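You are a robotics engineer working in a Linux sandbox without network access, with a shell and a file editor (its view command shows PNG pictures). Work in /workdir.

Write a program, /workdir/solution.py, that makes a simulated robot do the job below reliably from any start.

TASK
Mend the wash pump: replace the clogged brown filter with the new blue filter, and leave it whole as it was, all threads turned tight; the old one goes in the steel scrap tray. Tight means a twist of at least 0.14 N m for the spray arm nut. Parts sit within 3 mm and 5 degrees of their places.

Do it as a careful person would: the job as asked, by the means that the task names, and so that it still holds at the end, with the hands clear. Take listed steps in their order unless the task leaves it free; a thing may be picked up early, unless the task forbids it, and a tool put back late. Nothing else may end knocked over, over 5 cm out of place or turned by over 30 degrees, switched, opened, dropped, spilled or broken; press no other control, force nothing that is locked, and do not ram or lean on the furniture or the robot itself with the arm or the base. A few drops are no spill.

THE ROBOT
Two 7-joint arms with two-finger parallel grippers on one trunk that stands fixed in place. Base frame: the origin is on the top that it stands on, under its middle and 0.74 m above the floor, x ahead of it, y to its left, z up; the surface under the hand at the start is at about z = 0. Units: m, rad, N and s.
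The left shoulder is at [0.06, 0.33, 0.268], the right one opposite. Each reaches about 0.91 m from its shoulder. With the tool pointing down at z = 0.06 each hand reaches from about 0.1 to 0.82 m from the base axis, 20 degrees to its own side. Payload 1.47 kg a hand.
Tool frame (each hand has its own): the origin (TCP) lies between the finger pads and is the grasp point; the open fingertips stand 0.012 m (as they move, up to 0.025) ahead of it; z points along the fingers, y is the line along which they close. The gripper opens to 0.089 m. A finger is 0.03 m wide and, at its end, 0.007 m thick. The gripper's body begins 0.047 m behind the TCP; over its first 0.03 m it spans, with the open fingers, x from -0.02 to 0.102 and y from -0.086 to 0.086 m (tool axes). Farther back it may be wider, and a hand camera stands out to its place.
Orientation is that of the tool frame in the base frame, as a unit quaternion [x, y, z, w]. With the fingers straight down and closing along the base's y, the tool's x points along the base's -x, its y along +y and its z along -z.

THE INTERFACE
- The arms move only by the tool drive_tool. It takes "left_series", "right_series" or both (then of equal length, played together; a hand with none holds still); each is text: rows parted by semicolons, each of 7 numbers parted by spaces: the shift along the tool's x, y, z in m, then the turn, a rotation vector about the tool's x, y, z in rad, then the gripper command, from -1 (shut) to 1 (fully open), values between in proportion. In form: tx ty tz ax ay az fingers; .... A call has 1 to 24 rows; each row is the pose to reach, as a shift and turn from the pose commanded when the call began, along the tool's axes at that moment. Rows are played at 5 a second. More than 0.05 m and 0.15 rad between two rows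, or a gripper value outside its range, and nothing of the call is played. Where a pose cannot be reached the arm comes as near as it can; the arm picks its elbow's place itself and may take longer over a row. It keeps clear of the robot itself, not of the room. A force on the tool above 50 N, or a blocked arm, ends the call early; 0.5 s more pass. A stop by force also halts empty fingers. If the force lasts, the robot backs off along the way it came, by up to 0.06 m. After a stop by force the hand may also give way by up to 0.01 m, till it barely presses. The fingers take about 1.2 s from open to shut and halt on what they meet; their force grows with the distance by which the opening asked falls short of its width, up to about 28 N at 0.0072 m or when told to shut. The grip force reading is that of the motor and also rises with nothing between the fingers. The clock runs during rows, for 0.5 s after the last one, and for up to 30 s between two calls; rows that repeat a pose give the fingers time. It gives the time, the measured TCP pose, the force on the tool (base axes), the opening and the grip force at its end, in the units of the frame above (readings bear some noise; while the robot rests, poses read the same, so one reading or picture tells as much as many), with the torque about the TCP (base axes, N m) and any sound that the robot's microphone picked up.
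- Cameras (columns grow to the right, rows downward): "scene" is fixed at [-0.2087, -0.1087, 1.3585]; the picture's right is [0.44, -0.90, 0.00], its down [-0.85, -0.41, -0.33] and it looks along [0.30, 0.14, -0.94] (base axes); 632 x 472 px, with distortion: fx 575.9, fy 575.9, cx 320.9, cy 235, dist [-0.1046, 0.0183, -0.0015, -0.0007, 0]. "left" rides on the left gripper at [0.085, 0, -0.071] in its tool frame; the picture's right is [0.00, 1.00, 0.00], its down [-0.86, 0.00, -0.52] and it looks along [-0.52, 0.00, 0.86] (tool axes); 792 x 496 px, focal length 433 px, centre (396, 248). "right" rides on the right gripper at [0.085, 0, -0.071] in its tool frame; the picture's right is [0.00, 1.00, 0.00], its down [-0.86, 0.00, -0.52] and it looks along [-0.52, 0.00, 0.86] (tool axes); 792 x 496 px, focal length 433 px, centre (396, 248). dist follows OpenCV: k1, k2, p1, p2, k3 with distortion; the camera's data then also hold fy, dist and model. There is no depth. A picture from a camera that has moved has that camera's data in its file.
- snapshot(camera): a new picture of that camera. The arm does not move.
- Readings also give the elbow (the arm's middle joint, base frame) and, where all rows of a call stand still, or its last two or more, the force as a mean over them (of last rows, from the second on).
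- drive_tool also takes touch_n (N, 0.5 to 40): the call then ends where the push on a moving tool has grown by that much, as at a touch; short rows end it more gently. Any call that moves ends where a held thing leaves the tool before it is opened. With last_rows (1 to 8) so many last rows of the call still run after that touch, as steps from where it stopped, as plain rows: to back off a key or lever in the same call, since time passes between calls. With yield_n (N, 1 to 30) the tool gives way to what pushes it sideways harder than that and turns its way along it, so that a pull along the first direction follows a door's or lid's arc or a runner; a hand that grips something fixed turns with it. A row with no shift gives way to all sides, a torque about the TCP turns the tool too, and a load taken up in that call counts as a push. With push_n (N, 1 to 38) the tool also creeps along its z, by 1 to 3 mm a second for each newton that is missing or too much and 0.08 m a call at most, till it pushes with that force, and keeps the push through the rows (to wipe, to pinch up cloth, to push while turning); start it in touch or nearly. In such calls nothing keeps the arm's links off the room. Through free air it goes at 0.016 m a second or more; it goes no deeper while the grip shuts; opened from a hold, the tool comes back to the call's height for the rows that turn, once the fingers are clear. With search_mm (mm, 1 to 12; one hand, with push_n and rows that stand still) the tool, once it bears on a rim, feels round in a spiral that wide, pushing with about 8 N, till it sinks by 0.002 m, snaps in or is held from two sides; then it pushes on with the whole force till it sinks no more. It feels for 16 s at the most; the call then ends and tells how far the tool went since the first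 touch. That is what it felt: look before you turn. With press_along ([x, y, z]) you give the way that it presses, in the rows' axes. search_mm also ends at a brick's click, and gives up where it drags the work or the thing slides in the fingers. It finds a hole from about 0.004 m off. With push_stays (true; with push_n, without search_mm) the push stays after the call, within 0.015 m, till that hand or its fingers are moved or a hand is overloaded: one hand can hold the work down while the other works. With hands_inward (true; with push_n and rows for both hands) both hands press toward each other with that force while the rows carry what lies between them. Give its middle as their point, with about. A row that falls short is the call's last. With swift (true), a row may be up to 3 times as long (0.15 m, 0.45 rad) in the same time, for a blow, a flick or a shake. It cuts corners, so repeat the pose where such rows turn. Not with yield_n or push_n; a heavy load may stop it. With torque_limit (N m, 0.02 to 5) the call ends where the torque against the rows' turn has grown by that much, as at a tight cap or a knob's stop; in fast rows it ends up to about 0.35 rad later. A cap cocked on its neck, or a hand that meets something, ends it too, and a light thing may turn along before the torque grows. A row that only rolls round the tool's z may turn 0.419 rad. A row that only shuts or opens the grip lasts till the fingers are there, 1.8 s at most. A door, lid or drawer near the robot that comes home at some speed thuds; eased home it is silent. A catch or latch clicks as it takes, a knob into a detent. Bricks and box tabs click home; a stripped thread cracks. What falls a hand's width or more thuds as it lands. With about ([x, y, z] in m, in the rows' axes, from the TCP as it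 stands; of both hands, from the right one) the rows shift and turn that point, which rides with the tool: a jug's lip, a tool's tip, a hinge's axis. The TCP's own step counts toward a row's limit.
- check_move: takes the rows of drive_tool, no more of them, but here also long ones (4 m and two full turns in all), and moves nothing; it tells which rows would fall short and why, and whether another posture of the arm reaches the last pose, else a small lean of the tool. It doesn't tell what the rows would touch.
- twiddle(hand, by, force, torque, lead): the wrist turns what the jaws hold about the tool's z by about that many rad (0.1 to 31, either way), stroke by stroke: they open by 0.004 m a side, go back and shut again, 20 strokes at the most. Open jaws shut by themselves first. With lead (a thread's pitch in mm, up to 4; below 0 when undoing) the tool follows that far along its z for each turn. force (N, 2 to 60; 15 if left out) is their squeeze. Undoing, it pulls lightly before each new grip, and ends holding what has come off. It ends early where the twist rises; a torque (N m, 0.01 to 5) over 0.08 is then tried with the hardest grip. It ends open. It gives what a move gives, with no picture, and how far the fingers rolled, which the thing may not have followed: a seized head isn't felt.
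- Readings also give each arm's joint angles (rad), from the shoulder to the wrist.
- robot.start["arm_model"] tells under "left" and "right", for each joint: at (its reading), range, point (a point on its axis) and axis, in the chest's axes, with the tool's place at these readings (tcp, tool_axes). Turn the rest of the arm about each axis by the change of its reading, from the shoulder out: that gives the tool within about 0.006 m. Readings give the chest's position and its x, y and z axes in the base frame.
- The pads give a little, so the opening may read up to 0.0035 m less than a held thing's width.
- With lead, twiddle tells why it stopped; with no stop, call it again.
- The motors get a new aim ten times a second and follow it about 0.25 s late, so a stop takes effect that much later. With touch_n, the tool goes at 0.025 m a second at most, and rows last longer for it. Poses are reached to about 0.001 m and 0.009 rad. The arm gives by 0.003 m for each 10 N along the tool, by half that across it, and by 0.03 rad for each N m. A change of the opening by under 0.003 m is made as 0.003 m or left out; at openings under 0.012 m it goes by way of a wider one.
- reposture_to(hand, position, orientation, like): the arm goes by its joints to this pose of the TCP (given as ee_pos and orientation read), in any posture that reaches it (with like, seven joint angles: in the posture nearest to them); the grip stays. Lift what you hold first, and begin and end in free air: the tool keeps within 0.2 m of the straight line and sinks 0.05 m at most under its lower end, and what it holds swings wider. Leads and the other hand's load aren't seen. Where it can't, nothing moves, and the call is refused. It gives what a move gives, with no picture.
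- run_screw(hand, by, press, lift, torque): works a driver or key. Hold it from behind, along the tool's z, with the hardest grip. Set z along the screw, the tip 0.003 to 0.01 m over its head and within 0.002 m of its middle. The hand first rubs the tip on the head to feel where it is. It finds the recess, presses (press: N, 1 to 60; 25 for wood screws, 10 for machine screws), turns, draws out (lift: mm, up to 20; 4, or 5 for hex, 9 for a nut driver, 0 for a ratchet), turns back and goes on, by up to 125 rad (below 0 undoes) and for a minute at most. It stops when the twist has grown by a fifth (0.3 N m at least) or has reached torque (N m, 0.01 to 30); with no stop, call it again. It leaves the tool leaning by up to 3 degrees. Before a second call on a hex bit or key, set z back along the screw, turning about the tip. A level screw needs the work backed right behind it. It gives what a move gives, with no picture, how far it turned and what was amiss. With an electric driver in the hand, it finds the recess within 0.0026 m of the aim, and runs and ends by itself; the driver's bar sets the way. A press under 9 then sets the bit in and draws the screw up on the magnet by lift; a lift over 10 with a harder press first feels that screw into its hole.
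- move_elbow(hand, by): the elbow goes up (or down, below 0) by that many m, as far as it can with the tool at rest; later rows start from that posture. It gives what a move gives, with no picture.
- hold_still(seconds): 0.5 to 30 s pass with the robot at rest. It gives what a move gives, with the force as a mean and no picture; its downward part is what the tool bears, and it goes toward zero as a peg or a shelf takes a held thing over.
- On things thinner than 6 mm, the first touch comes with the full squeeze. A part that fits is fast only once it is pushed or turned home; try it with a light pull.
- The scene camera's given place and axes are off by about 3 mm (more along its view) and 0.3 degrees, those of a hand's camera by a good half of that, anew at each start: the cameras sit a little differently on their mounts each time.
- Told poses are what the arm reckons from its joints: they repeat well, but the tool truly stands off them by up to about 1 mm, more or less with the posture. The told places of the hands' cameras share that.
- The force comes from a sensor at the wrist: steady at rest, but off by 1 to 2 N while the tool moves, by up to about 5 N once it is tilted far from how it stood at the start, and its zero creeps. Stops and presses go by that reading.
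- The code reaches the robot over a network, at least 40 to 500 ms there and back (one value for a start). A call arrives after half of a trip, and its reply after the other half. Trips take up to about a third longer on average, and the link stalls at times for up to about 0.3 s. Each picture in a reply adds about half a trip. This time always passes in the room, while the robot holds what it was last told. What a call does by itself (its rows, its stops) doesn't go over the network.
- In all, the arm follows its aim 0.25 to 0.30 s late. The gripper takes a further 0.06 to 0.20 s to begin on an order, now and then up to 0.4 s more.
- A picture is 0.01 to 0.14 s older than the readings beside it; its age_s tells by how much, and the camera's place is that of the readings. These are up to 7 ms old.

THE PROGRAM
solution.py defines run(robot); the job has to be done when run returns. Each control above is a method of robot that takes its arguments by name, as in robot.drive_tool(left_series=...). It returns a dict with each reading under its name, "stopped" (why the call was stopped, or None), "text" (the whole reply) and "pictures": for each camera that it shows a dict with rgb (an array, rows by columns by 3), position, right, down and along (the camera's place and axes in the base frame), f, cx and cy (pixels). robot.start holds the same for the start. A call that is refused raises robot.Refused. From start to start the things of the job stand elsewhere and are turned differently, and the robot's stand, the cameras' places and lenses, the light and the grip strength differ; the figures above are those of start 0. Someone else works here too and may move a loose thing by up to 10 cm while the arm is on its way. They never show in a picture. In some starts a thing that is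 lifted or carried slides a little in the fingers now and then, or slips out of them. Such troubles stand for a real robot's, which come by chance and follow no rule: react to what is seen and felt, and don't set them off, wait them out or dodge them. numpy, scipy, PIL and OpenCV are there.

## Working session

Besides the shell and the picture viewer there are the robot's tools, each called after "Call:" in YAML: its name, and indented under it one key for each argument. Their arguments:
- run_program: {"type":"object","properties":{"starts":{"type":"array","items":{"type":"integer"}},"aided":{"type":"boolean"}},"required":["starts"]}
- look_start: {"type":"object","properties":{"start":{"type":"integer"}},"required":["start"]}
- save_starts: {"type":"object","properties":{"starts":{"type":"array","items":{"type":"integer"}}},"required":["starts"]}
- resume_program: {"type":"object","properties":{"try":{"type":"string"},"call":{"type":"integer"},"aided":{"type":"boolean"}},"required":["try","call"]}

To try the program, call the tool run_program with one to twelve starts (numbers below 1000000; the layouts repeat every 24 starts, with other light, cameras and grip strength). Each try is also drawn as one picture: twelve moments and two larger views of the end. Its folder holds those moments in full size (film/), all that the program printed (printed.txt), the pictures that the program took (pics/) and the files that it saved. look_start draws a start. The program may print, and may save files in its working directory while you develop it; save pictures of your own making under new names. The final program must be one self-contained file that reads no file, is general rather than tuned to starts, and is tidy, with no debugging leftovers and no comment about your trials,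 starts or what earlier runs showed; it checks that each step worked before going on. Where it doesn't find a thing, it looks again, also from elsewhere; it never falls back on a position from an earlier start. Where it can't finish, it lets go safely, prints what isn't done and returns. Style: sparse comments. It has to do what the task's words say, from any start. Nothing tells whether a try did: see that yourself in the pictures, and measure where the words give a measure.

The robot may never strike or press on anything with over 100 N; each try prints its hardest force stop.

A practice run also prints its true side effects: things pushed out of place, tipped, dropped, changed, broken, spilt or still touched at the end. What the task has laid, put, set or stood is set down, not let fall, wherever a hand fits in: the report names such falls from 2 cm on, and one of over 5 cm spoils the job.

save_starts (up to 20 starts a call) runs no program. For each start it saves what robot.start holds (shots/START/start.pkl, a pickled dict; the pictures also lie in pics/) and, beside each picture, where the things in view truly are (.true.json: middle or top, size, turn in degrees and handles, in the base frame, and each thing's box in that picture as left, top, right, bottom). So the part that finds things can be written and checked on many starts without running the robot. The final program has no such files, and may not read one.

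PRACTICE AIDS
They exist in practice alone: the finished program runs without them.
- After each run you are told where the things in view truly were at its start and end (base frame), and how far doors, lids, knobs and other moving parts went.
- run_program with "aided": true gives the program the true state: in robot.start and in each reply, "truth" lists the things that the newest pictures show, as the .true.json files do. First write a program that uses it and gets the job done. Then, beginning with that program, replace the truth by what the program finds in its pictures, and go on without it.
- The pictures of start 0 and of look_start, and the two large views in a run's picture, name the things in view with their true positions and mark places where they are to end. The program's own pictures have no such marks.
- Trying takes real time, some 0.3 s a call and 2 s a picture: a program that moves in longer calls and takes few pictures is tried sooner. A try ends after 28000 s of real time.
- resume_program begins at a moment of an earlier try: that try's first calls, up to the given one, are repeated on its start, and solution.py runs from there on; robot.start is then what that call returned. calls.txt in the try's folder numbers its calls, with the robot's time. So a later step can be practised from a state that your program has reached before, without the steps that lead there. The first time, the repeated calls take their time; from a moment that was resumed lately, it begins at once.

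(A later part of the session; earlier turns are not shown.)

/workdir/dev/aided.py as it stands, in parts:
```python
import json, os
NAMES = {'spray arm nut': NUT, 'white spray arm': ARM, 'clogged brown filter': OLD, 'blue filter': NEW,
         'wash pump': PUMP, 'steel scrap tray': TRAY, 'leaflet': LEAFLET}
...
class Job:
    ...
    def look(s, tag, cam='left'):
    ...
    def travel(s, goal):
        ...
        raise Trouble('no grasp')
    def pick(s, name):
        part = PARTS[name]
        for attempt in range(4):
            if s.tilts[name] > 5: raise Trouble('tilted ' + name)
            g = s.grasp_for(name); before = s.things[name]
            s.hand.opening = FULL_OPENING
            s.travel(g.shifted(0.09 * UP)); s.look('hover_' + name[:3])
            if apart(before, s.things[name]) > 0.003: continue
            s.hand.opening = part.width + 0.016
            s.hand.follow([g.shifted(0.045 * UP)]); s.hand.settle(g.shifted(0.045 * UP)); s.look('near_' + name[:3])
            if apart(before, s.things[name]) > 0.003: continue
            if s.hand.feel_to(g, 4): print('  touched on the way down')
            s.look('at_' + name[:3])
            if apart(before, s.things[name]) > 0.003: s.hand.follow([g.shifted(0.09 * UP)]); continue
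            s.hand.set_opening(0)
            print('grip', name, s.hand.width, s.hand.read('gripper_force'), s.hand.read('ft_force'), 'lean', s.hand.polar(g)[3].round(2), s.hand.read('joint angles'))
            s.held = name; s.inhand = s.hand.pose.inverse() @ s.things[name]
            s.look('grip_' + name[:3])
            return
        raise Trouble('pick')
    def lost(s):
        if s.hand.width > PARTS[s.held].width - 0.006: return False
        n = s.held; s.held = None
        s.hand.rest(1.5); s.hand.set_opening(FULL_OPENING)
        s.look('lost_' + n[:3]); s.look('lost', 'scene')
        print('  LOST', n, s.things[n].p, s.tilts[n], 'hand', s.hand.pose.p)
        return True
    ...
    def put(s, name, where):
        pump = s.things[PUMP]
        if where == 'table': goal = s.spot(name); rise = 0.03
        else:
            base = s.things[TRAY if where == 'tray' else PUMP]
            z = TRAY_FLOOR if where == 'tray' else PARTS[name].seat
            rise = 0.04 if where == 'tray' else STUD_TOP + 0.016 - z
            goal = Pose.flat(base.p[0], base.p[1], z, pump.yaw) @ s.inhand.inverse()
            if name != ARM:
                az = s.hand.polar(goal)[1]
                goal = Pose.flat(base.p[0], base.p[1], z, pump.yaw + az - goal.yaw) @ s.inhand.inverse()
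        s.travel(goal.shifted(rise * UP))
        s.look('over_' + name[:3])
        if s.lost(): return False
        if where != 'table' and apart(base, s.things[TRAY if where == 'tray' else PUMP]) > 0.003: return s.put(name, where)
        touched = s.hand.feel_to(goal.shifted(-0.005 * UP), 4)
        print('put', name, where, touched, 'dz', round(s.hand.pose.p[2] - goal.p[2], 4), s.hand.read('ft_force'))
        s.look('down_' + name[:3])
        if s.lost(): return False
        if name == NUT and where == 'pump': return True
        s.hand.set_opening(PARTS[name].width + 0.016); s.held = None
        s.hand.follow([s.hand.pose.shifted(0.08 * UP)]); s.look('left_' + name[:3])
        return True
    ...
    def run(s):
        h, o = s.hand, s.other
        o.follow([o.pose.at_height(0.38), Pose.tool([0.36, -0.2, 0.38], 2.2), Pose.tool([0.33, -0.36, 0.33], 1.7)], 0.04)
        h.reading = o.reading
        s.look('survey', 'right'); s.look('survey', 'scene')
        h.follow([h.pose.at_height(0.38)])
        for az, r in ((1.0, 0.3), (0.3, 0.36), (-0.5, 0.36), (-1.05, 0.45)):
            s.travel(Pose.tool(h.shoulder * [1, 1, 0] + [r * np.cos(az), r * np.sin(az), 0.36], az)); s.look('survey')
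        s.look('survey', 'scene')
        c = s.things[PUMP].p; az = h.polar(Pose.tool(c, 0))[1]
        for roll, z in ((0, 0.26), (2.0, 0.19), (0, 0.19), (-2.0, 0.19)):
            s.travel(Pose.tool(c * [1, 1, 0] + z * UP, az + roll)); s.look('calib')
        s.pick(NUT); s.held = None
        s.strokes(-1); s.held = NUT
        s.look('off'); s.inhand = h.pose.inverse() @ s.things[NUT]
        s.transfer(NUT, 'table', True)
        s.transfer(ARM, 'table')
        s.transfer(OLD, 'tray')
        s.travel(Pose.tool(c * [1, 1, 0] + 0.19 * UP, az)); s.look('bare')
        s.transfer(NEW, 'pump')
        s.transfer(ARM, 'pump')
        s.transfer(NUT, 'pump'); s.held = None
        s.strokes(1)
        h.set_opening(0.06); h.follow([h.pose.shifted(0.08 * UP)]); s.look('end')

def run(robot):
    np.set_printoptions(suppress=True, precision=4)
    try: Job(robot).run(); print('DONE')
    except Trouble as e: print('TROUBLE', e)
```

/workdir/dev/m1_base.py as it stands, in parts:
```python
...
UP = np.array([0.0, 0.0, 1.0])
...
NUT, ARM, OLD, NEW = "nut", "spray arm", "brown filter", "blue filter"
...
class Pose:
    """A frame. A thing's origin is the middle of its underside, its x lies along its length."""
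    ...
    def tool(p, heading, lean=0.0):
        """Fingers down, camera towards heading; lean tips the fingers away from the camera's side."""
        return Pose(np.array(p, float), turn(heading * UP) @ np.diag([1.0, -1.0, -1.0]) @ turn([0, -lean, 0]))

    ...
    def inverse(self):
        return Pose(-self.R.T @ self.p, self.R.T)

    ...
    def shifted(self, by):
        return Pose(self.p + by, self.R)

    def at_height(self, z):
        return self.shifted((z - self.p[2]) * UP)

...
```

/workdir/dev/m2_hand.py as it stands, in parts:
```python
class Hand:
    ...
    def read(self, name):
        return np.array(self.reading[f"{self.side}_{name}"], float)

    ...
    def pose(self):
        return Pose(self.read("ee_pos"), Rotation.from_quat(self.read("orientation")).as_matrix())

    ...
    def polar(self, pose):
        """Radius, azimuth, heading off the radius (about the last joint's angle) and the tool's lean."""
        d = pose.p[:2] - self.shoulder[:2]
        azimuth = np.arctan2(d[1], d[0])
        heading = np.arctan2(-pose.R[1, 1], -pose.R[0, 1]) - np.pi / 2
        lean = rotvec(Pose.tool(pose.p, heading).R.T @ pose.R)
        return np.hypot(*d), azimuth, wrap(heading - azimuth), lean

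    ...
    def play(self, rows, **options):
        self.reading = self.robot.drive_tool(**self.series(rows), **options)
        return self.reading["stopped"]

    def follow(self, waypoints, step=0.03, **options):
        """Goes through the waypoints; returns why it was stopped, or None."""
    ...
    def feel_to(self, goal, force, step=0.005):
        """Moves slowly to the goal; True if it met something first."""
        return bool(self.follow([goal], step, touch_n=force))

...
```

Call:
run_program:
  starts: [1,8,16,22]
  aided: true

```text
start 1: the program ran to its end; ended at 309 s after 253 calls; force stops 0; side effects: none; picture: runs/011_start1/film.png
truly, at the start (base frame, m): blue filter middle [0.143, 0.475, 0.015], turned 95.0 degrees; white spray arm middle [0.17, 0.15, 0.087], turned -90.0 degrees; spray arm nut middle [0.17, 0.15, 0.11], turned -90.0 degrees; clogged brown filter middle [0.17, 0.15, 0.061], turned -90.0 degrees; pump scrap top [0.2, -0.16, 0.004], turned -90.0 degrees; leaflet middle [0.475, 0.137, 0.133], turned -90.0 degrees; wash pump middle [0.17, 0.141, 0.057], turned -90.0 degrees
truly, at the end (base frame, m): blue filter middle [0.143, 0.475, 0.015], turned 95.0 degrees; white spray arm middle [0.3, 0.29, 0.011], turned -90.0 degrees; spray arm nut middle [0.29, 0.03, 0.01], turned -86.0 degrees; clogged brown filter middle [0.2, -0.159, 0.019], turned -109.0 degrees; pump scrap top [0.2, -0.16, 0.004], turned -90.0 degrees; wash pump middle [0.17, 0.141, 0.057], turned -90.0 degrees; steel scrap tray middle [0.2, -0.16, 0.011], turned -90.0 degrees
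 t 170.0
  inhand nut lift_nut [-0.6 -0.3 26.6] tilt 0 w 0.038 t 171.3
spot nut [0.29  0.03  0.026] -60.0
  inhand nut over_nut [-0.2  0.  26.4] tilt 0 w 0.038 t 183.2
put nut table True dz 0.0002 [0.5 0.1 0.7]
  inhand nut down_nut [-0.1 -0.1 26.2] tilt 0 w 0.038 t 185.7
grip spray arm 0.042 24.7 [0.5 0.  0.6] lean [0. 0. 0.] [-1.557  0.976  2.431  3.039 -0.665  1.056 -0.066]
  inhand spray arm grip_spr [-0.2 -0.2 26.6] tilt 0 w 0.042 t 200.5
  inhand spray arm lift_spr [ 0.2  0.4 26.1] tilt 0 w 0.042 t 202.6
spot spray arm [0.3   0.29  0.026] -90.0
  inhand spray arm over_spr [-0.3  0.1 26.8] tilt 0 w 0.042 t 207.5
put spray arm table True dz 0.0003 [0.4 0.1 0.5]
  inhand spray arm down_spr [ 0.   0.1 26.3] tilt 0 w 0.042 t 210.0
grip brown filter 0.04 23.9 [0.4 0.1 0.7] lean [0. 0. 0.] [-1.737  0.799  2.595  3.093 -0.527  0.843  0.353]
  inhand brown filter grip_bro [ 0.7  0.5 32.8] tilt 0 w 0.04 t 226.5
  inhand brown filter lift_bro [ 0.6  0.1 33.4] tilt 0 w 0.04 t 229.2
  inhand brown filter over_bro [ 0.1 -0.2 32.7] tilt 0 w 0.0396 t 234.5
put brown filter tray True dz -0.0002 [ 0.2 -0.1  0.5]
  inhand brown filter down_bro [-0.2  0.6 32.6] tilt 0 w 0.0396 t 237.4
grip blue filter 0.0 17.8 [ 0.5 -0.1  0.3] lean [ 0.  -0.2 -0. ] [-2.981  1.983  1.848  2.932 -1.197  2.138  1.086]
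  inhand blue filter grip_blu [16.   0.6 77.2] tilt 0 w 0.0 t 256.6
  inhand blue filter lift_blu [ 21.5   1.1 106.4] tilt 0 w 0.0 t 258.3
  LOST blue filter [0.143 0.475 0.   ] 0 hand [0.1426 0.4751 0.1087]
grip blue filter 0.0 20.4 [ 0.3 -0.1  0.3] lean [ 0.  -0.2 -0. ] [-2.99   1.951  1.85   2.932 -1.187  2.108  1.072]
  inhand blue filter grip_blu [16.5 -0.1 77.9] tilt 0 w 0.0 t 271.7
  inhand blue filter lift_blu [ 22.3   0.7 107.4] tilt 0 w 0.0 t 273.4
  LOST blue filter [0.143 0.475 0.   ] 0 hand [0.1425 0.4747 0.1094]
grip blue filter 0.0 19.8 [0.2 0.  0.3] lean [ 0.  -0.2 -0. ] [-2.997  1.957  1.847  2.93  -1.189  2.11   1.066]
  inhand blue filter grip_blu [16.1 -0.  77.6] tilt 0 w 0.0 t 286.8
  inhand blue filter lift_blu [ 22.5   0.1 106.4] tilt 0 w 0.0 t 288.5
  LOST blue filter [0.143 0.475 0.   ] 0 hand [0.1424 0.4748 0.1086]
grip blue filter 0.0 18.8 [ 0.2 -0.1  0.2] lean [ 0.  -0.2 -0. ] [-2.998  1.923  1.857  2.932 -1.175  2.082  1.054]
  inhand blue filter grip_blu [16.3 -0.3 78.7] tilt 0 w 0.0 t 302.3
  inhand blue filter lift_blu [ 21.8  -0.4 108.3] tilt 0 w 0.0 t 304.0
  LOST blue filter [0.143 0.475 0.   ] 0 hand [0.1432 0.4751 0.1105]
TROUBLE transfer

start 8: the program ran to its end; ended at 455 s after 347 calls; force stops 0; side effects: none; picture: runs/011_start8/film.png
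truly, at the start (base frame, m): blue filter middle [0.213, 0.396, 0.015], turned 138.0 degrees; white spray arm middle [0.17, 0.15, 0.087], turned -90.0 degrees; spray arm nut middle [0.17, 0.15, 0.11], turned -90.0 degrees; clogged brown filter middle [0.17, 0.15, 0.061], turned -90.0 degrees; pump scrap top [0.2, -0.16, 0.004], turned -90.0 degrees; leaflet middle [0.474, 0.016, 0.133], turned -84.0 degrees
truly, at the end (base frame, m): blue filter middle [0.17, 0.15, 0.061], turned 54.0 degrees; white spray arm middle [0.171, 0.15, 0.087], turned -87.0 degrees; spray arm nut middle [0.17, 0.15, 0.11], turned -62.0 degrees; clogged brown filter middle [0.202, -0.16, 0.019], turned -111.0 degrees; pump scrap top [0.2, -0.16, 0.004], turned -90.0 degrees; wash pump middle [0.17, 0.142, 0.057], turned -90.0 degrees; leaflet middle [0.474, 0.016, 0.133], turned -84.0 degrees; steel scrap tray middle [0.2, -0.16, 0.011], turned -90.0 degrees
 0.0422 t 238.5
put spray arm table True dz 0.0 [-0.4 -0.4  0.7]
  inhand spray arm down_spr [ 0.4 -1.1 26. ] tilt 0 w 0.0422 t 240.9
grip brown filter 0.04 27.1 [-0.3 -0.3  0. ] lean [0. 0. 0.] [ 0.604 -0.806  0.59   3.087  0.56   0.852 -0.375]
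  inhand brown filter grip_bro [-0.1 -0.  33.3] tilt 0 w 0.04 t 258.7
  inhand brown filter lift_bro [-0.1 -0.3 33.4] tilt 0 w 0.04 t 261.4
  inhand brown filter over_bro [-0.1 -0.5 44.1] tilt 1 w 0.0396 t 266.7
put brown filter tray True dz 0.0101 [-0.2 -0.3 -0.8]
  inhand brown filter down_bro [-0.3 -1.2 43.4] tilt 0 w 0.0396 t 269.1
grip blue filter 0.0396 27.6 [ 0.3 -0.1  0.4] lean [ 0.  -0.2  0. ] [-0.452 -0.52   0.058  3.131  0.051  0.726 -0.037]
  inhand blue filter grip_blu [ 6.5  0.  34.6] tilt 0 w 0.0396 t 290.9
  inhand blue filter lift_blu [ 6.2 -0.3 34.4] tilt 0 w 0.0396 t 292.6
  inhand blue filter over_blu [ 8.7 -1.  44.3] tilt 2 w 0.04 t 297.3
put blue filter pump True dz 0.0075 [-0.4 -0.2 -1.1]
  inhand blue filter down_blu [ 7.4  0.2 41. ] tilt 0 w 0.0396 t 301.6
grip spray arm 0.0422 27.2 [-0.2 -0.2 -0.1] lean [0. 0. 0.] [ 0.239 -0.236 -0.101  3.011 -0.066  0.36  -1.361]
  inhand spray arm grip_spr [-0.4 -0.6 26.2] tilt 0 w 0.0422 t 314.8
  inhand spray arm lift_spr [-0.5 -0.7 26.2] tilt 0 w 0.0422 t 316.3
  inhand spray arm over_spr [ 0.1 -0.5 27.9] tilt 0 w 0.0422 t 319.8
put spray arm pump True dz 0.0018 [-0.1 -0.2  0.4]
  inhand spray arm down_spr [-0.4 -0.7 28. ] tilt 0 w 0.0422 t 323.2
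grip nut 0.0374 28.1 [-0.5 -0.1  0.2] lean [0. 0. 0.] [ 0.318  0.131  0.555  2.608 -0.171  0.428  0.131]
  inhand nut grip_nut [-0.5 -0.4 26. ] tilt 0 w 0.0374 t 340.5
  inhand nut lift_nut [-0.7 -0.3 26.4] tilt 0 w 0.0374 t 342.0
  inhand nut over_nut [-1.2 -0.7 26.2] tilt 0 w 0.0374 t 348.3
put nut pump True dz 0.01 [ 0.1 -0.4  0.4]
  inhand nut down_nut [-0.8 -0.3 26. ] tilt 0 w 0.0374 t 350.3
  stroke 0 [-8.1  2.6  3.3] [0.03 0.15 0.05] 
  stroke 1 [-4.2 -4.2  0.5] [0.05 0.02 0.04] 
  stroke 2 [-9.7 -1.8  2.3] [ 0.12 -0.04  0.04] 
  stroke 3 [-3.9 -6.3 -0.3] [ 0.22 -0.12  0.03] 
  stroke 4 [-8.9 -4.6  1.1] [ 0.09 -0.15  0.03] 
  stroke 5 [ 0.7 -3.7 -0.1] [ 0.09 -0.02  0.05] 
  stroke 6 [-4.9 -1.5  1.3] [ 0.02 -0.06  0.04] 
  stroke 7 [-4.1 -4.1 -0.3] [ 0.   -0.13  0.05] 
  stroke 8 [-4.3 -0.4  1.8] [ 0.06 -0.04  0.05] 
  stroke 9 [-2.1  1.3  0.7] [ 0.09 -0.08 -0.02] stopped in row 7 (left hand): the torque grew by the amount 
     [ 0.08 -0.18  0.18]
     [ 0.09 -0.06  0.2 ]
     [ 0.06 -0.11  0.24]
DONE

start 16: the program ran to its end; ended at 425 s after 317 calls; force stops 0; side effects: none; picture: runs/011_start16/film.png
truly, at the start (base frame, m): blue filter middle [0.223, 0.521, 0.015], turned -130.0 degrees; white spray arm middle [0.17, 0.15, 0.087], turned -90.0 degrees; spray arm nut middle [0.17, 0.15, 0.11], turned -90.0 degrees; clogged brown filter middle [0.17, 0.15, 0.061], turned -90.0 degrees; pump scrap top [0.2, -0.16, 0.004], turned -90.0 degrees; leaflet middle [0.424, 0.029, 0.133], turned -93.0 degrees; wash pump middle [0.17, 0.141, 0.057], turned -90.0 degrees
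truly, at the end (base frame, m): blue filter middle [0.17, 0.151, 0.061], turned 125.0 degrees; white spray arm middle [0.17, 0.151, 0.087], turned -88.0 degrees; spray arm nut middle [0.17, 0.15, 0.11], turned -74.0 degrees; clogged brown filter middle [0.201, -0.16, 0.019], turned -106.0 degrees; pump scrap top [0.2, -0.16, 0.004], turned -90.0 degrees; wash pump middle [0.17, 0.142, 0.057], turned -90.0 degrees; leaflet middle [0.424, 0.029, 0.133], turned -93.0 degrees; steel scrap tray middle [0.2, -0.16, 0.011], turned -90.0 degrees
z 0.0001 [ 0.  -0.3  0.4]
  inhand spray arm down_spr [ 0.3  0.1 26.1] tilt 0 w 0.0422 t 206.6
grip brown filter 0.04 27.3 [ 0.4 -0.2  0.3] lean [0. 0. 0.] [ 0.616 -0.808  0.576  3.093  0.559  0.846 -0.377]
  inhand brown filter grip_bro [-0.6  0.2 32.9] tilt 0 w 0.04 t 221.0
  inhand brown filter lift_bro [-0.7 -0.5 33. ] tilt 0 w 0.04 t 223.6
  inhand brown filter over_bro [-1.2 -0.3 33. ] tilt 0 w 0.04 t 228.8
put brown filter tray True dz 0.0001 [-0.1  0.   0.3]
  inhand brown filter down_bro [-0.5 -0.7 33. ] tilt 0 w 0.04 t 231.7
grip blue filter 0.04 26.9 [ 0.2 -0.2  0.1] lean [0. 0. 0.] [-0.822 -0.279 -0.056  3.018 -0.049  0.403  0.037]
  inhand blue filter grip_blu [-0.8 -0.2 32.6] tilt 0 w 0.04 t 253.0
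  inhand blue filter lift_blu [-0.6  0.  32.2] tilt 0 w 0.04 t 254.4
  inhand blue filter over_blu [-0.1 -0.1 32.6] tilt 1 w 0.04 t 261.9
put blue filter pump True dz 0.0001 [ 0.2 -0.1  0.8]
  inhand blue filter down_blu [-0.3  0.5 32.7] tilt 0 w 0.04 t 266.4
grip spray arm 0.0422 26.9 [ 0.2 -0.3  0.2] lean [0. 0. 0.] [-0.375 -0.281  0.11   3.054  0.094  0.368 -0.098]
  inhand spray arm grip_spr [ 0.6 -0.3 25.5] tilt 0 w 0.0422 t 284.0
  inhand spray arm lift_spr [ 0.3  0.2 25.3] tilt 0 w 0.0422 t 285.4
  inhand spray arm over_spr [-0.2 -0.8 27.2] tilt 0 w 0.0422 t 293.5
put spray arm pump True dz 0.0018 [-0.1 -0.2  1. ]
  inhand spray arm down_spr [ 0.4 -0.  27.3] tilt 0 w 0.0422 t 296.8
grip nut 0.0377 26.7 [-0.1 -0.3  0.6] lean [ 0.  0. -0.] [-0.148 -0.279  0.257  3.047  0.19   0.367 -0.12 ]
  inhand nut grip_nut [-0.6 -0.  25.9] tilt 0 w 0.0377 t 311.8
  inhand nut lift_nut [-1.8 -0.3 25.8] tilt 0 w 0.0377 t 313.4
  inhand nut over_nut [-1.8  0.1 26.1] tilt 0 w 0.0377 t 318.0
put nut pump True dz 0.01 [ 0.4 -0.3  0.9]
  inhand nut down_nut [-1.1  0.2 25.9] tilt 0 w 0.0377 t 319.9
  stroke 0 [-8.2  1.8  3.2] [0.06 0.16 0.03] 
  stroke 1 [-4.2 -1.9  0.9] [0.02 0.03 0.01] 
  stroke 2 [-6.2 -1.2  1.9] [0.23 0.08 0.02] 
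  stroke 3 [-3.3 -2.7  1. ] [-0.01  0.    0.02] 
  stroke 4 [-2.9 -3.8  0.3] [0.17 0.26 0.01] 
  stroke 5 [-0.1 -0.8  0.3] [ 0.05  0.02 -0.01] 
  stroke 6 [-5.1 -3.4  1.2] [ 0.02 -0.04  0.01] 
  stroke 7 [-4.1 -2.3  0.9] [ 0.   -0.02 -0.01] 
  stroke 8 [-0.1  0.1  0.5] [0.01 0.02 0.  ] 
  stroke 9 [ 0.6 -0.8  0.5] [ 0.02 -0.1  -0.1 ] stopped in row 7 (left hand): the torque grew by the amount 
     [0.   0.02 0.1 ]
     [0.02 0.01 0.14]
     [-0.01  0.04  0.15]
     [-0.01  0.01  0.2 ]
     [0.01 0.   0.21]
     [0.04 0.01 0.24]
DONE

start 22: the program ran to its end; ended at 443 s after 334 calls; force stops 0; side effects: none; picture: runs/011_start22/film.png
truly, at the start (base frame, m): blue filter middle [0.181, 0.473, 0.015], turned -147.0 degrees; white spray arm middle [0.17, 0.15, 0.087], turned -90.0 degrees; spray arm nut middle [0.17, 0.15, 0.11], turned -90.0 degrees; clogged brown filter middle [0.17, 0.15, 0.061], turned -90.0 degrees; pump scrap top [0.2, -0.16, 0.004], turned -90.0 degrees; leaflet middle [0.436, 0.254, 0.133], turned -77.0 degrees; wash pump middle [0.17, 0.141, 0.057], turned -90.0 degrees; steel scrap tray middle [0.2, -0.16, 0.011], turned -90.0 degrees
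truly, at the end (base frame, m): blue filter middle [0.17, 0.149, 0.061], turned 105.0 degrees; white spray arm middle [0.17, 0.149, 0.087], turned -90.0 degrees; spray arm nut middle [0.17, 0.15, 0.11], turned -67.0 degrees; clogged brown filter middle [0.2, -0.16, 0.019], turned -106.0 degrees; pump scrap top [0.2, -0.16, 0.004], turned -90.0 degrees; wash pump middle [0.17, 0.141, 0.057], turned -90.0 degrees; leaflet middle [0.436, 0.254, 0.133], turned -77.0 degrees; steel scrap tray middle [0.2, -0.16, 0.011], turned -90.0 degrees
t spray arm table True dz 0.0006 [ 0.1 -0.1  1. ]
  inhand spray arm down_spr [-1.5  0.9 26.6] tilt 0 w 0.042 t 219.6
grip brown filter 0.04 25.7 [0.  0.1 1.3] lean [0. 0. 0.] [ 0.635 -0.801  0.553  3.094  0.531  0.843 -0.351]
  inhand brown filter grip_bro [ 0.7 -0.2 32.5] tilt 0 w 0.04 t 238.8
  inhand brown filter lift_bro [ 1.1  0.9 33.2] tilt 0 w 0.04 t 241.5
  inhand brown filter over_bro [ 0.   0.6 33.4] tilt 0 w 0.04 t 245.9
put brown filter tray True dz 0.0004 [-0.1  0.   1.5]
  inhand brown filter down_bro [ 0.6  0.4 32.9] tilt 0 w 0.04 t 248.8
grip blue filter 0.0388 25.5 [ 0.2 -0.2  0.9] lean [ 0.  -0.2  0. ] [-0.745 -0.405 -0.157  3.053 -0.103  0.698  0.07 ]
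  inhand blue filter grip_blu [ 7.9  0.9 34.5] tilt 0 w 0.0388 t 273.1
  inhand blue filter lift_blu [ 7.4  1.3 35.2] tilt 0 w 0.0388 t 274.6
  inhand blue filter over_blu [ 7.4  0.8 34.5] tilt 0 w 0.0388 t 282.1
put blue filter pump True dz -0.0001 [0.  0.  1.6]
  inhand blue filter down_blu [ 8.2  0.6 34.3] tilt 0 w 0.0388 t 286.8
grip spray arm 0.042 25.4 [ 0.2 -0.3  1.2] lean [0. 0. 0.] [ 0.349  0.492  0.555  2.119 -0.421  0.641  0.668]
  inhand spray arm grip_spr [ 1.1  0.6 26.1] tilt 0 w 0.042 t 305.2
  inhand spray arm lift_spr [ 1.   0.9 25.5] tilt 0 w 0.042 t 306.7
  inhand spray arm over_spr [ 1.7  0.6 26.3] tilt 0 w 0.042 t 313.4
put spray arm pump True dz 0.019 [0.1 0.3 0.3]
  inhand spray arm down_spr [ 1.7  0.2 25.1] tilt 0 w 0.042 t 316.1
  MOVED spray arm [0.17  0.149 0.096] -> [0.17  0.149 0.076] yaw -90 tilt 0 at left_spr 318.9
grip nut 0.0372 25.0 [ 0.3 -0.3  0.9] lean [0. 0. 0.] [ 0.037  0.183  0.799  2.583 -0.319  0.447  0.239]
  inhand nut grip_nut [-0.2  0.7 26.3] tilt 0 w 0.0372 t 334.0
  inhand nut lift_nut [-0.1  0.4 25.9] tilt 0 w 0.0372 t 335.7
  inhand nut over_nut [-0.3  0.9 25.7] tilt 0 w 0.0372 t 341.7
put nut pump True dz 0.0097 [0.3 0.3 1.1]
  inhand nut down_nut [ 0.1  0.7 26. ] tilt 0 w 0.0372 t 343.8
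  stroke 0 [0.4 0.9 0.8] [0.01 0.04 0.  ] 
  stroke 1 [3.6 2.6 1.6] [ 0.13 -0.06 -0.01] 
  stroke 2 [2.6 2.4 2.8] [ 0.13 -0.04  0.02] 
  stroke 3 [10.6  6.9  1.2] [ 0.19 -0.2   0.  ] 
  stroke 4 [2.3 2.6 3.1] [ 0.1  -0.02 -0.01] 
  stroke 5 [2.1 3.7 1.2] [ 0.02 -0.18  0.02] 
  stroke 6 [3.6 2.3 1.2] [0.1  0.04 0.02] 
  stroke 7 [2.3 1.9 0.8] [ 0.04 -0.16  0.02] 
  stroke 8 [3.8 0.8 1. ] [0.18 0.05 0.03] 
  stroke 9 [0.2 0.  1.4] [ 0.08  0.04 -0.19] stopped in row 7 (left hand): the torque grew by the amount 
     [0.02 0.   0.2 ]
     [0.06 0.05 0.23]
DONE
```

```bash
cd /workdir/runs; ls; for d in $(ls -d 01[1-9]*); do echo == $d; grep -v "inhand\|stroke" $d/printed.txt | cut -c1-170 | tail -30; done
```

```text
003_start0
004_start0
005_start0
006_start0
007_start0
008_start0
009_start0
010_start0
011_start1
011_start16
011_start22
011_start8
== 011_start1
grip nut 0.038 24.9 [-0.3  0.1  0.1] lean [0. 0. 0.] [ 0.595 -0.967  0.492  3.012  0.457  1.087 -0.351]
spot nut [0.29  0.03  0.026] -60.0
put nut table True dz 0.0002 [0.5 0.1 0.7]
grip spray arm 0.042 24.7 [0.5 0.  0.6] lean [0. 0. 0.] [-1.557  0.976  2.431  3.039 -0.665  1.056 -0.066]
spot spray arm [0.3   0.29  0.026] -90.0
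put spray arm table True dz 0.0003 [0.4 0.1 0.5]
grip brown filter 0.04 23.9 [0.4 0.1 0.7] lean [0. 0. 0.] [-1.737  0.799  2.595  3.093 -0.527  0.843  0.353]
put brown filter tray True dz -0.0002 [ 0.2 -0.1  0.5]
grip blue filter 0.0 17.8 [ 0.5 -0.1  0.3] lean [ 0.  -0.2 -0. ] [-2.981  1.983  1.848  2.932 -1.197  2.138  1.086]
  LOST blue filter [0.143 0.475 0.   ] 0 hand [0.1426 0.4751 0.1087]
grip blue filter 0.0 20.4 [ 0.3 -0.1  0.3] lean [ 0.  -0.2 -0. ] [-2.99   1.951  1.85   2.932 -1.187  2.108  1.072]
  LOST blue filter [0.143 0.475 0.   ] 0 hand [0.1425 0.4747 0.1094]
grip blue filter 0.0 19.8 [0.2 0.  0.3] lean [ 0.  -0.2 -0. ] [-2.997  1.957  1.847  2.93  -1.189  2.11   1.066]
  LOST blue filter [0.143 0.475 0.   ] 0 hand [0.1424 0.4748 0.1086]
grip blue filter 0.0 18.8 [ 0.2 -0.1  0.2] lean [ 0.  -0.2 -0. ] [-2.998  1.923  1.857  2.932 -1.175  2.082  1.054]
  LOST blue filter [0.143 0.475 0.   ] 0 hand [0.1432 0.4751 0.1105]
TROUBLE transfer
== 011_start16
grip nut 0.0381 27.4 [-0.1  0.1  0.2] lean [0. 0. 0.] [ 0.562 -0.986  0.534  3.012  0.496  1.096 -0.389]
spot nut [0.3   0.32  0.026] 0.0
put nut table True dz 0.0 [ 0.2  0.  -0.1]
grip spray arm 0.0422 26.5 [-0.1 -0.3  0.3] lean [0. 0. 0.] [ 0.623 -0.89   0.513  3.058  0.485  0.965 -0.899]
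spot spray arm [0.29  0.4   0.026] 15.0
put spray arm table True dz 0.0001 [ 0.  -0.3  0.4]
grip brown filter 0.04 27.3 [ 0.4 -0.2  0.3] lean [0. 0. 0.] [ 0.616 -0.808  0.576  3.093  0.559  0.846 -0.377]
put brown filter tray True dz 0.0001 [-0.1  0.   0.3]
grip blue filter 0.04 26.9 [ 0.2 -0.2  0.1] lean [0. 0. 0.] [-0.822 -0.279 -0.056  3.018 -0.049  0.403  0.037]
put blue filter pump True dz 0.0001 [ 0.2 -0.1  0.8]
grip spray arm 0.0422 26.9 [ 0.2 -0.3  0.2] lean [0. 0. 0.] [-0.375 -0.281  0.11   3.054  0.094  0.368 -0.098]
put spray arm pump True dz 0.0018 [-0.1 -0.2  1. ]
grip nut 0.0377 26.7 [-0.1 -0.3  0.6] lean [ 0.  0. -0.] [-0.148 -0.279  0.257  3.047  0.19   0.367 -0.12 ]
put nut pump True dz 0.01 [ 0.4 -0.3  0.9]
     [0.   0.02 0.1 ]
     [0.02 0.01 0.14]
     [-0.01  0.04  0.15]
     [-0.01  0.01  0.2 ]
     [0.01 0.   0.21]
     [0.04 0.01 0.24]
DONE
== 011_start22
grip nut 0.038 25.5 [3.1 2.2 0.8] lean [0. 0. 0.] [ 0.728 -0.939  0.353  3.03   0.323  1.038 -0.243]
spot nut [0.3   0.04  0.026] -45.0
put nut table True dz 0.0004 [ 0.4 -0.1  1.2]
grip spray arm 0.042 25.7 [0.4 0.  1.2] lean [0. 0. 0.] [ 0.625 -0.899  0.515  3.061  0.489  0.967 -0.895]
spot spray arm [ 0.37  -0.06   0.026] -30.0
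put spray arm table True dz 0.0006 [ 0.1 -0.1  1. ]
grip brown filter 0.04 25.7 [0.  0.1 1.3] lean [0. 0. 0.] [ 0.635 -0.801  0.553  3.094  0.531  0.843 -0.351]
put brown filter tray True dz 0.0004 [-0.1  0.   1.5]
grip blue filter 0.0388 25.5 [ 0.2 -0.2  0.9] lean [ 0.  -0.2  0. ] [-0.745 -0.405 -0.157  3.053 -0.103  0.698  0.07 ]
put blue filter pump True dz -0.0001 [0.  0.  1.6]
grip spray arm 0.042 25.4 [ 0.2 -0.3  1.2] lean [0. 0. 0.] [ 0.349  0.492  0.555  2.119 -0.421  0.641  0.668]
put spray arm pump True dz 0.019 [0.1 0.3 0.3]
  MOVED spray arm [0.17  0.149 0.096] -> [0.17  0.149 0.076] yaw -90 tilt 0 at left_spr 318.9
grip nut 0.0372 25.0 [ 0.3 -0.3  0.9] lean [0. 0. 0.] [ 0.037  0.183  0.799  2.583 -0.319  0.447  0.239]
put nut pump True dz 0.0097 [0.3 0.3 1.1]
     [0.02 0.   0.2 ]
     [0.06 0.05 0.23]
DONE
== 011_start8
grip nut 0.0381 26.5 [-0.3 -0.5  0.3] lean [0. 0. 0.] [ 0.602 -0.963  0.482  3.014  0.452  1.079 -0.354]
spot nut [0.29  0.04  0.026] -45.0
put nut table True dz 0.0001 [-0.4 -0.5 -0.1]
grip spray arm 0.0422 26.5 [ 0.1 -0.1  0.2] lean [0. 0. 0.] [ 0.515 -0.948  0.648  3.049  0.613  1.019 -0.995]
  lift stopped stopped in row 6 (left hand): the held thing left the tool; the commanded pose is now the measured one
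  LOST spray arm [0.171 0.15  0.076] 0 hand [0.1698 0.1496 0.1452]
grip spray arm 0.0422 27.3 [-0.4  0.   0.4] lean [0. 0. 0.] [ 0.513 -0.942  0.646  3.049  0.614  1.016 -0.997]
  lift stopped stopped in row 6 (left hand): the held thing left the tool; the commanded pose is now the measured one
  LOST spray arm [0.169 0.15  0.076] 0 hand [0.1709 0.1499 0.1535]
grip spray arm 0.0422 27.1 [-0.2 -0.1  0.1] lean [0. 0. 0.] [ 0.52  -0.953  0.648  3.051  0.611  1.026 -0.991]
spot spray arm [0.31  0.29  0.026] -90.0
put spray arm table True dz 0.0 [-0.4 -0.4  0.7]
grip brown filter 0.04 27.1 [-0.3 -0.3  0. ] lean [0. 0. 0.] [ 0.604 -0.806  0.59   3.087  0.56   0.852 -0.375]
put brown filter tray True dz 0.0101 [-0.2 -0.3 -0.8]
grip blue filter 0.0396 27.6 [ 0.3 -0.1  0.4] lean [ 0.  -0.2  0. ] [-0.452 -0.52   0.058  3.131  0.051  0.726 -0.037]
put blue filter pump True dz 0.0075 [-0.4 -0.2 -1.1]
grip spray arm 0.0422 27.2 [-0.2 -0.2 -0.1] lean [0. 0. 0.] [ 0.239 -0.236 -0.101  3.011 -0.066  0.36  -1.361]
put spray arm pump True dz 0.0018 [-0.1 -0.2  0.4]
grip nut 0.0374 28.1 [-0.5 -0.1  0.2] lean [0. 0. 0.] [ 0.318  0.131  0.555  2.608 -0.171  0.428  0.131]
put nut pump True dz 0.01 [ 0.1 -0.4  0.4]
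     [ 0.08 -0.18  0.18]
     [ 0.09 -0.06  0.2 ]
     [ 0.06 -0.11  0.24]
DONE
```

```bash
cd /workdir/dev && python3 - <<'EOF'
s=open('aided.py').read()
s=s.replace("import json, os\n","""import json, os, builtins
LOG = []
def print(*a):
    line = ' '.join(str(x) for x in a)
    open('trace.txt', 'a').write(line + '\\n')
    if any(k in line for k in ('MOVED', 'LOST', 'TROUBLE', 'DONE')): builtins.print(line)
class Spy:
    def __init__(s, r): s.r = r; s.start = r.start; s.Refused = r.Refused; s.n = 0
    def __getattr__(s, k):
        def call(**kw):
            s.n += 1
            r = getattr(s.r, k)(**kw)
            if 'left_ee_pos' in r:
                extra = [l for l in r['text'].split('\\n') if not l.startswith(('left', 'right', 'chest', 'clock'))]
                open('calls2.txt', 'a').write(f"{s.n} {k} t={r['clock']} {r['left_ee_pos']} q={r['left_joint angles']} F={r['left_ft_force']} T={r['left_wrist_torque']} w={r['left_gripper_width']} {extra}\\n")
            elif k == 'check_move' and s.n < 20: open('calls2.txt', 'a').write(str(r) + '\\n')
            return r
        return call
""")
s=s.replace("try: Job(robot)","try: Job(Spy(robot))")
s=s.replace("""        for attempt in range(4):
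            if s.tilts""","""        for attempt in range(4):
            s.unwind()
            if s.tilts""")
s=s.replace("""    def pick(s, name):""","""    def unwind(s):
        h = s.hand
        if abs(h.read('joint angles')[2]) < 1.2: return
        print('unwind', h.read('joint angles'))
        az = h.polar(h.pose)[1]
        goal = Pose.tool(h.shoulder * [1, 1, 0] + [0.46 * np.cos(az), 0.46 * np.sin(az), 0.37], az)
        s.travel(goal)
        h.reading = s.robot.reposture_to(hand='left', position=list(goal.p), orientation=list(Rotation.from_matrix(goal.R).as_quat()), like=[-az, 0, 0, 1.7, 0, 1.4, 0])
        print('unwound', h.read('joint angles'))
    def pick(s, name):""")
s=s.replace("""        s.look('off');""","""        h.follow([h.pose.shifted(0.012 * UP)], 0.005); h.reading = s.robot.move_elbow(hand='left', by=0.2)
        s.look('off');""")
s=s.replace("touched = s.hand.feel_to(goal.shifted(-0.005 * UP), 4)","""touched = s.hand.feel_to(goal.shifted(-0.005 * UP), 4)
        if where == 'pump' and name != NUT and s.hand.pose.p[2] - goal.p[2] > 0.015:
            s.hand.play([np.zeros(6)], push_n=6, search_mm=4); print('search', s.hand.reading['text'][-300:])
            s.hand.feel_to(s.hand.pose.at_height(goal.p[2] - 0.005), 4)""")
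s=s.replace("""        s.look('over_' + name[:3])
        if s.lost(): return False
""","""        s.look('over_' + name[:3])
        if s.lost(): return False
        now = s.hand.pose.inverse() @ s.things[name]
        if np.linalg.norm(now.p - s.inhand.p) > 0.003:
            s.inhand = now; return s.put(name, where)
""")
open('aided.py','w').write(s)
EOF
cat m1_base.py m2_hand.py m3_plan.py aided.py > ../solution.py
```

```text
(no output)
```

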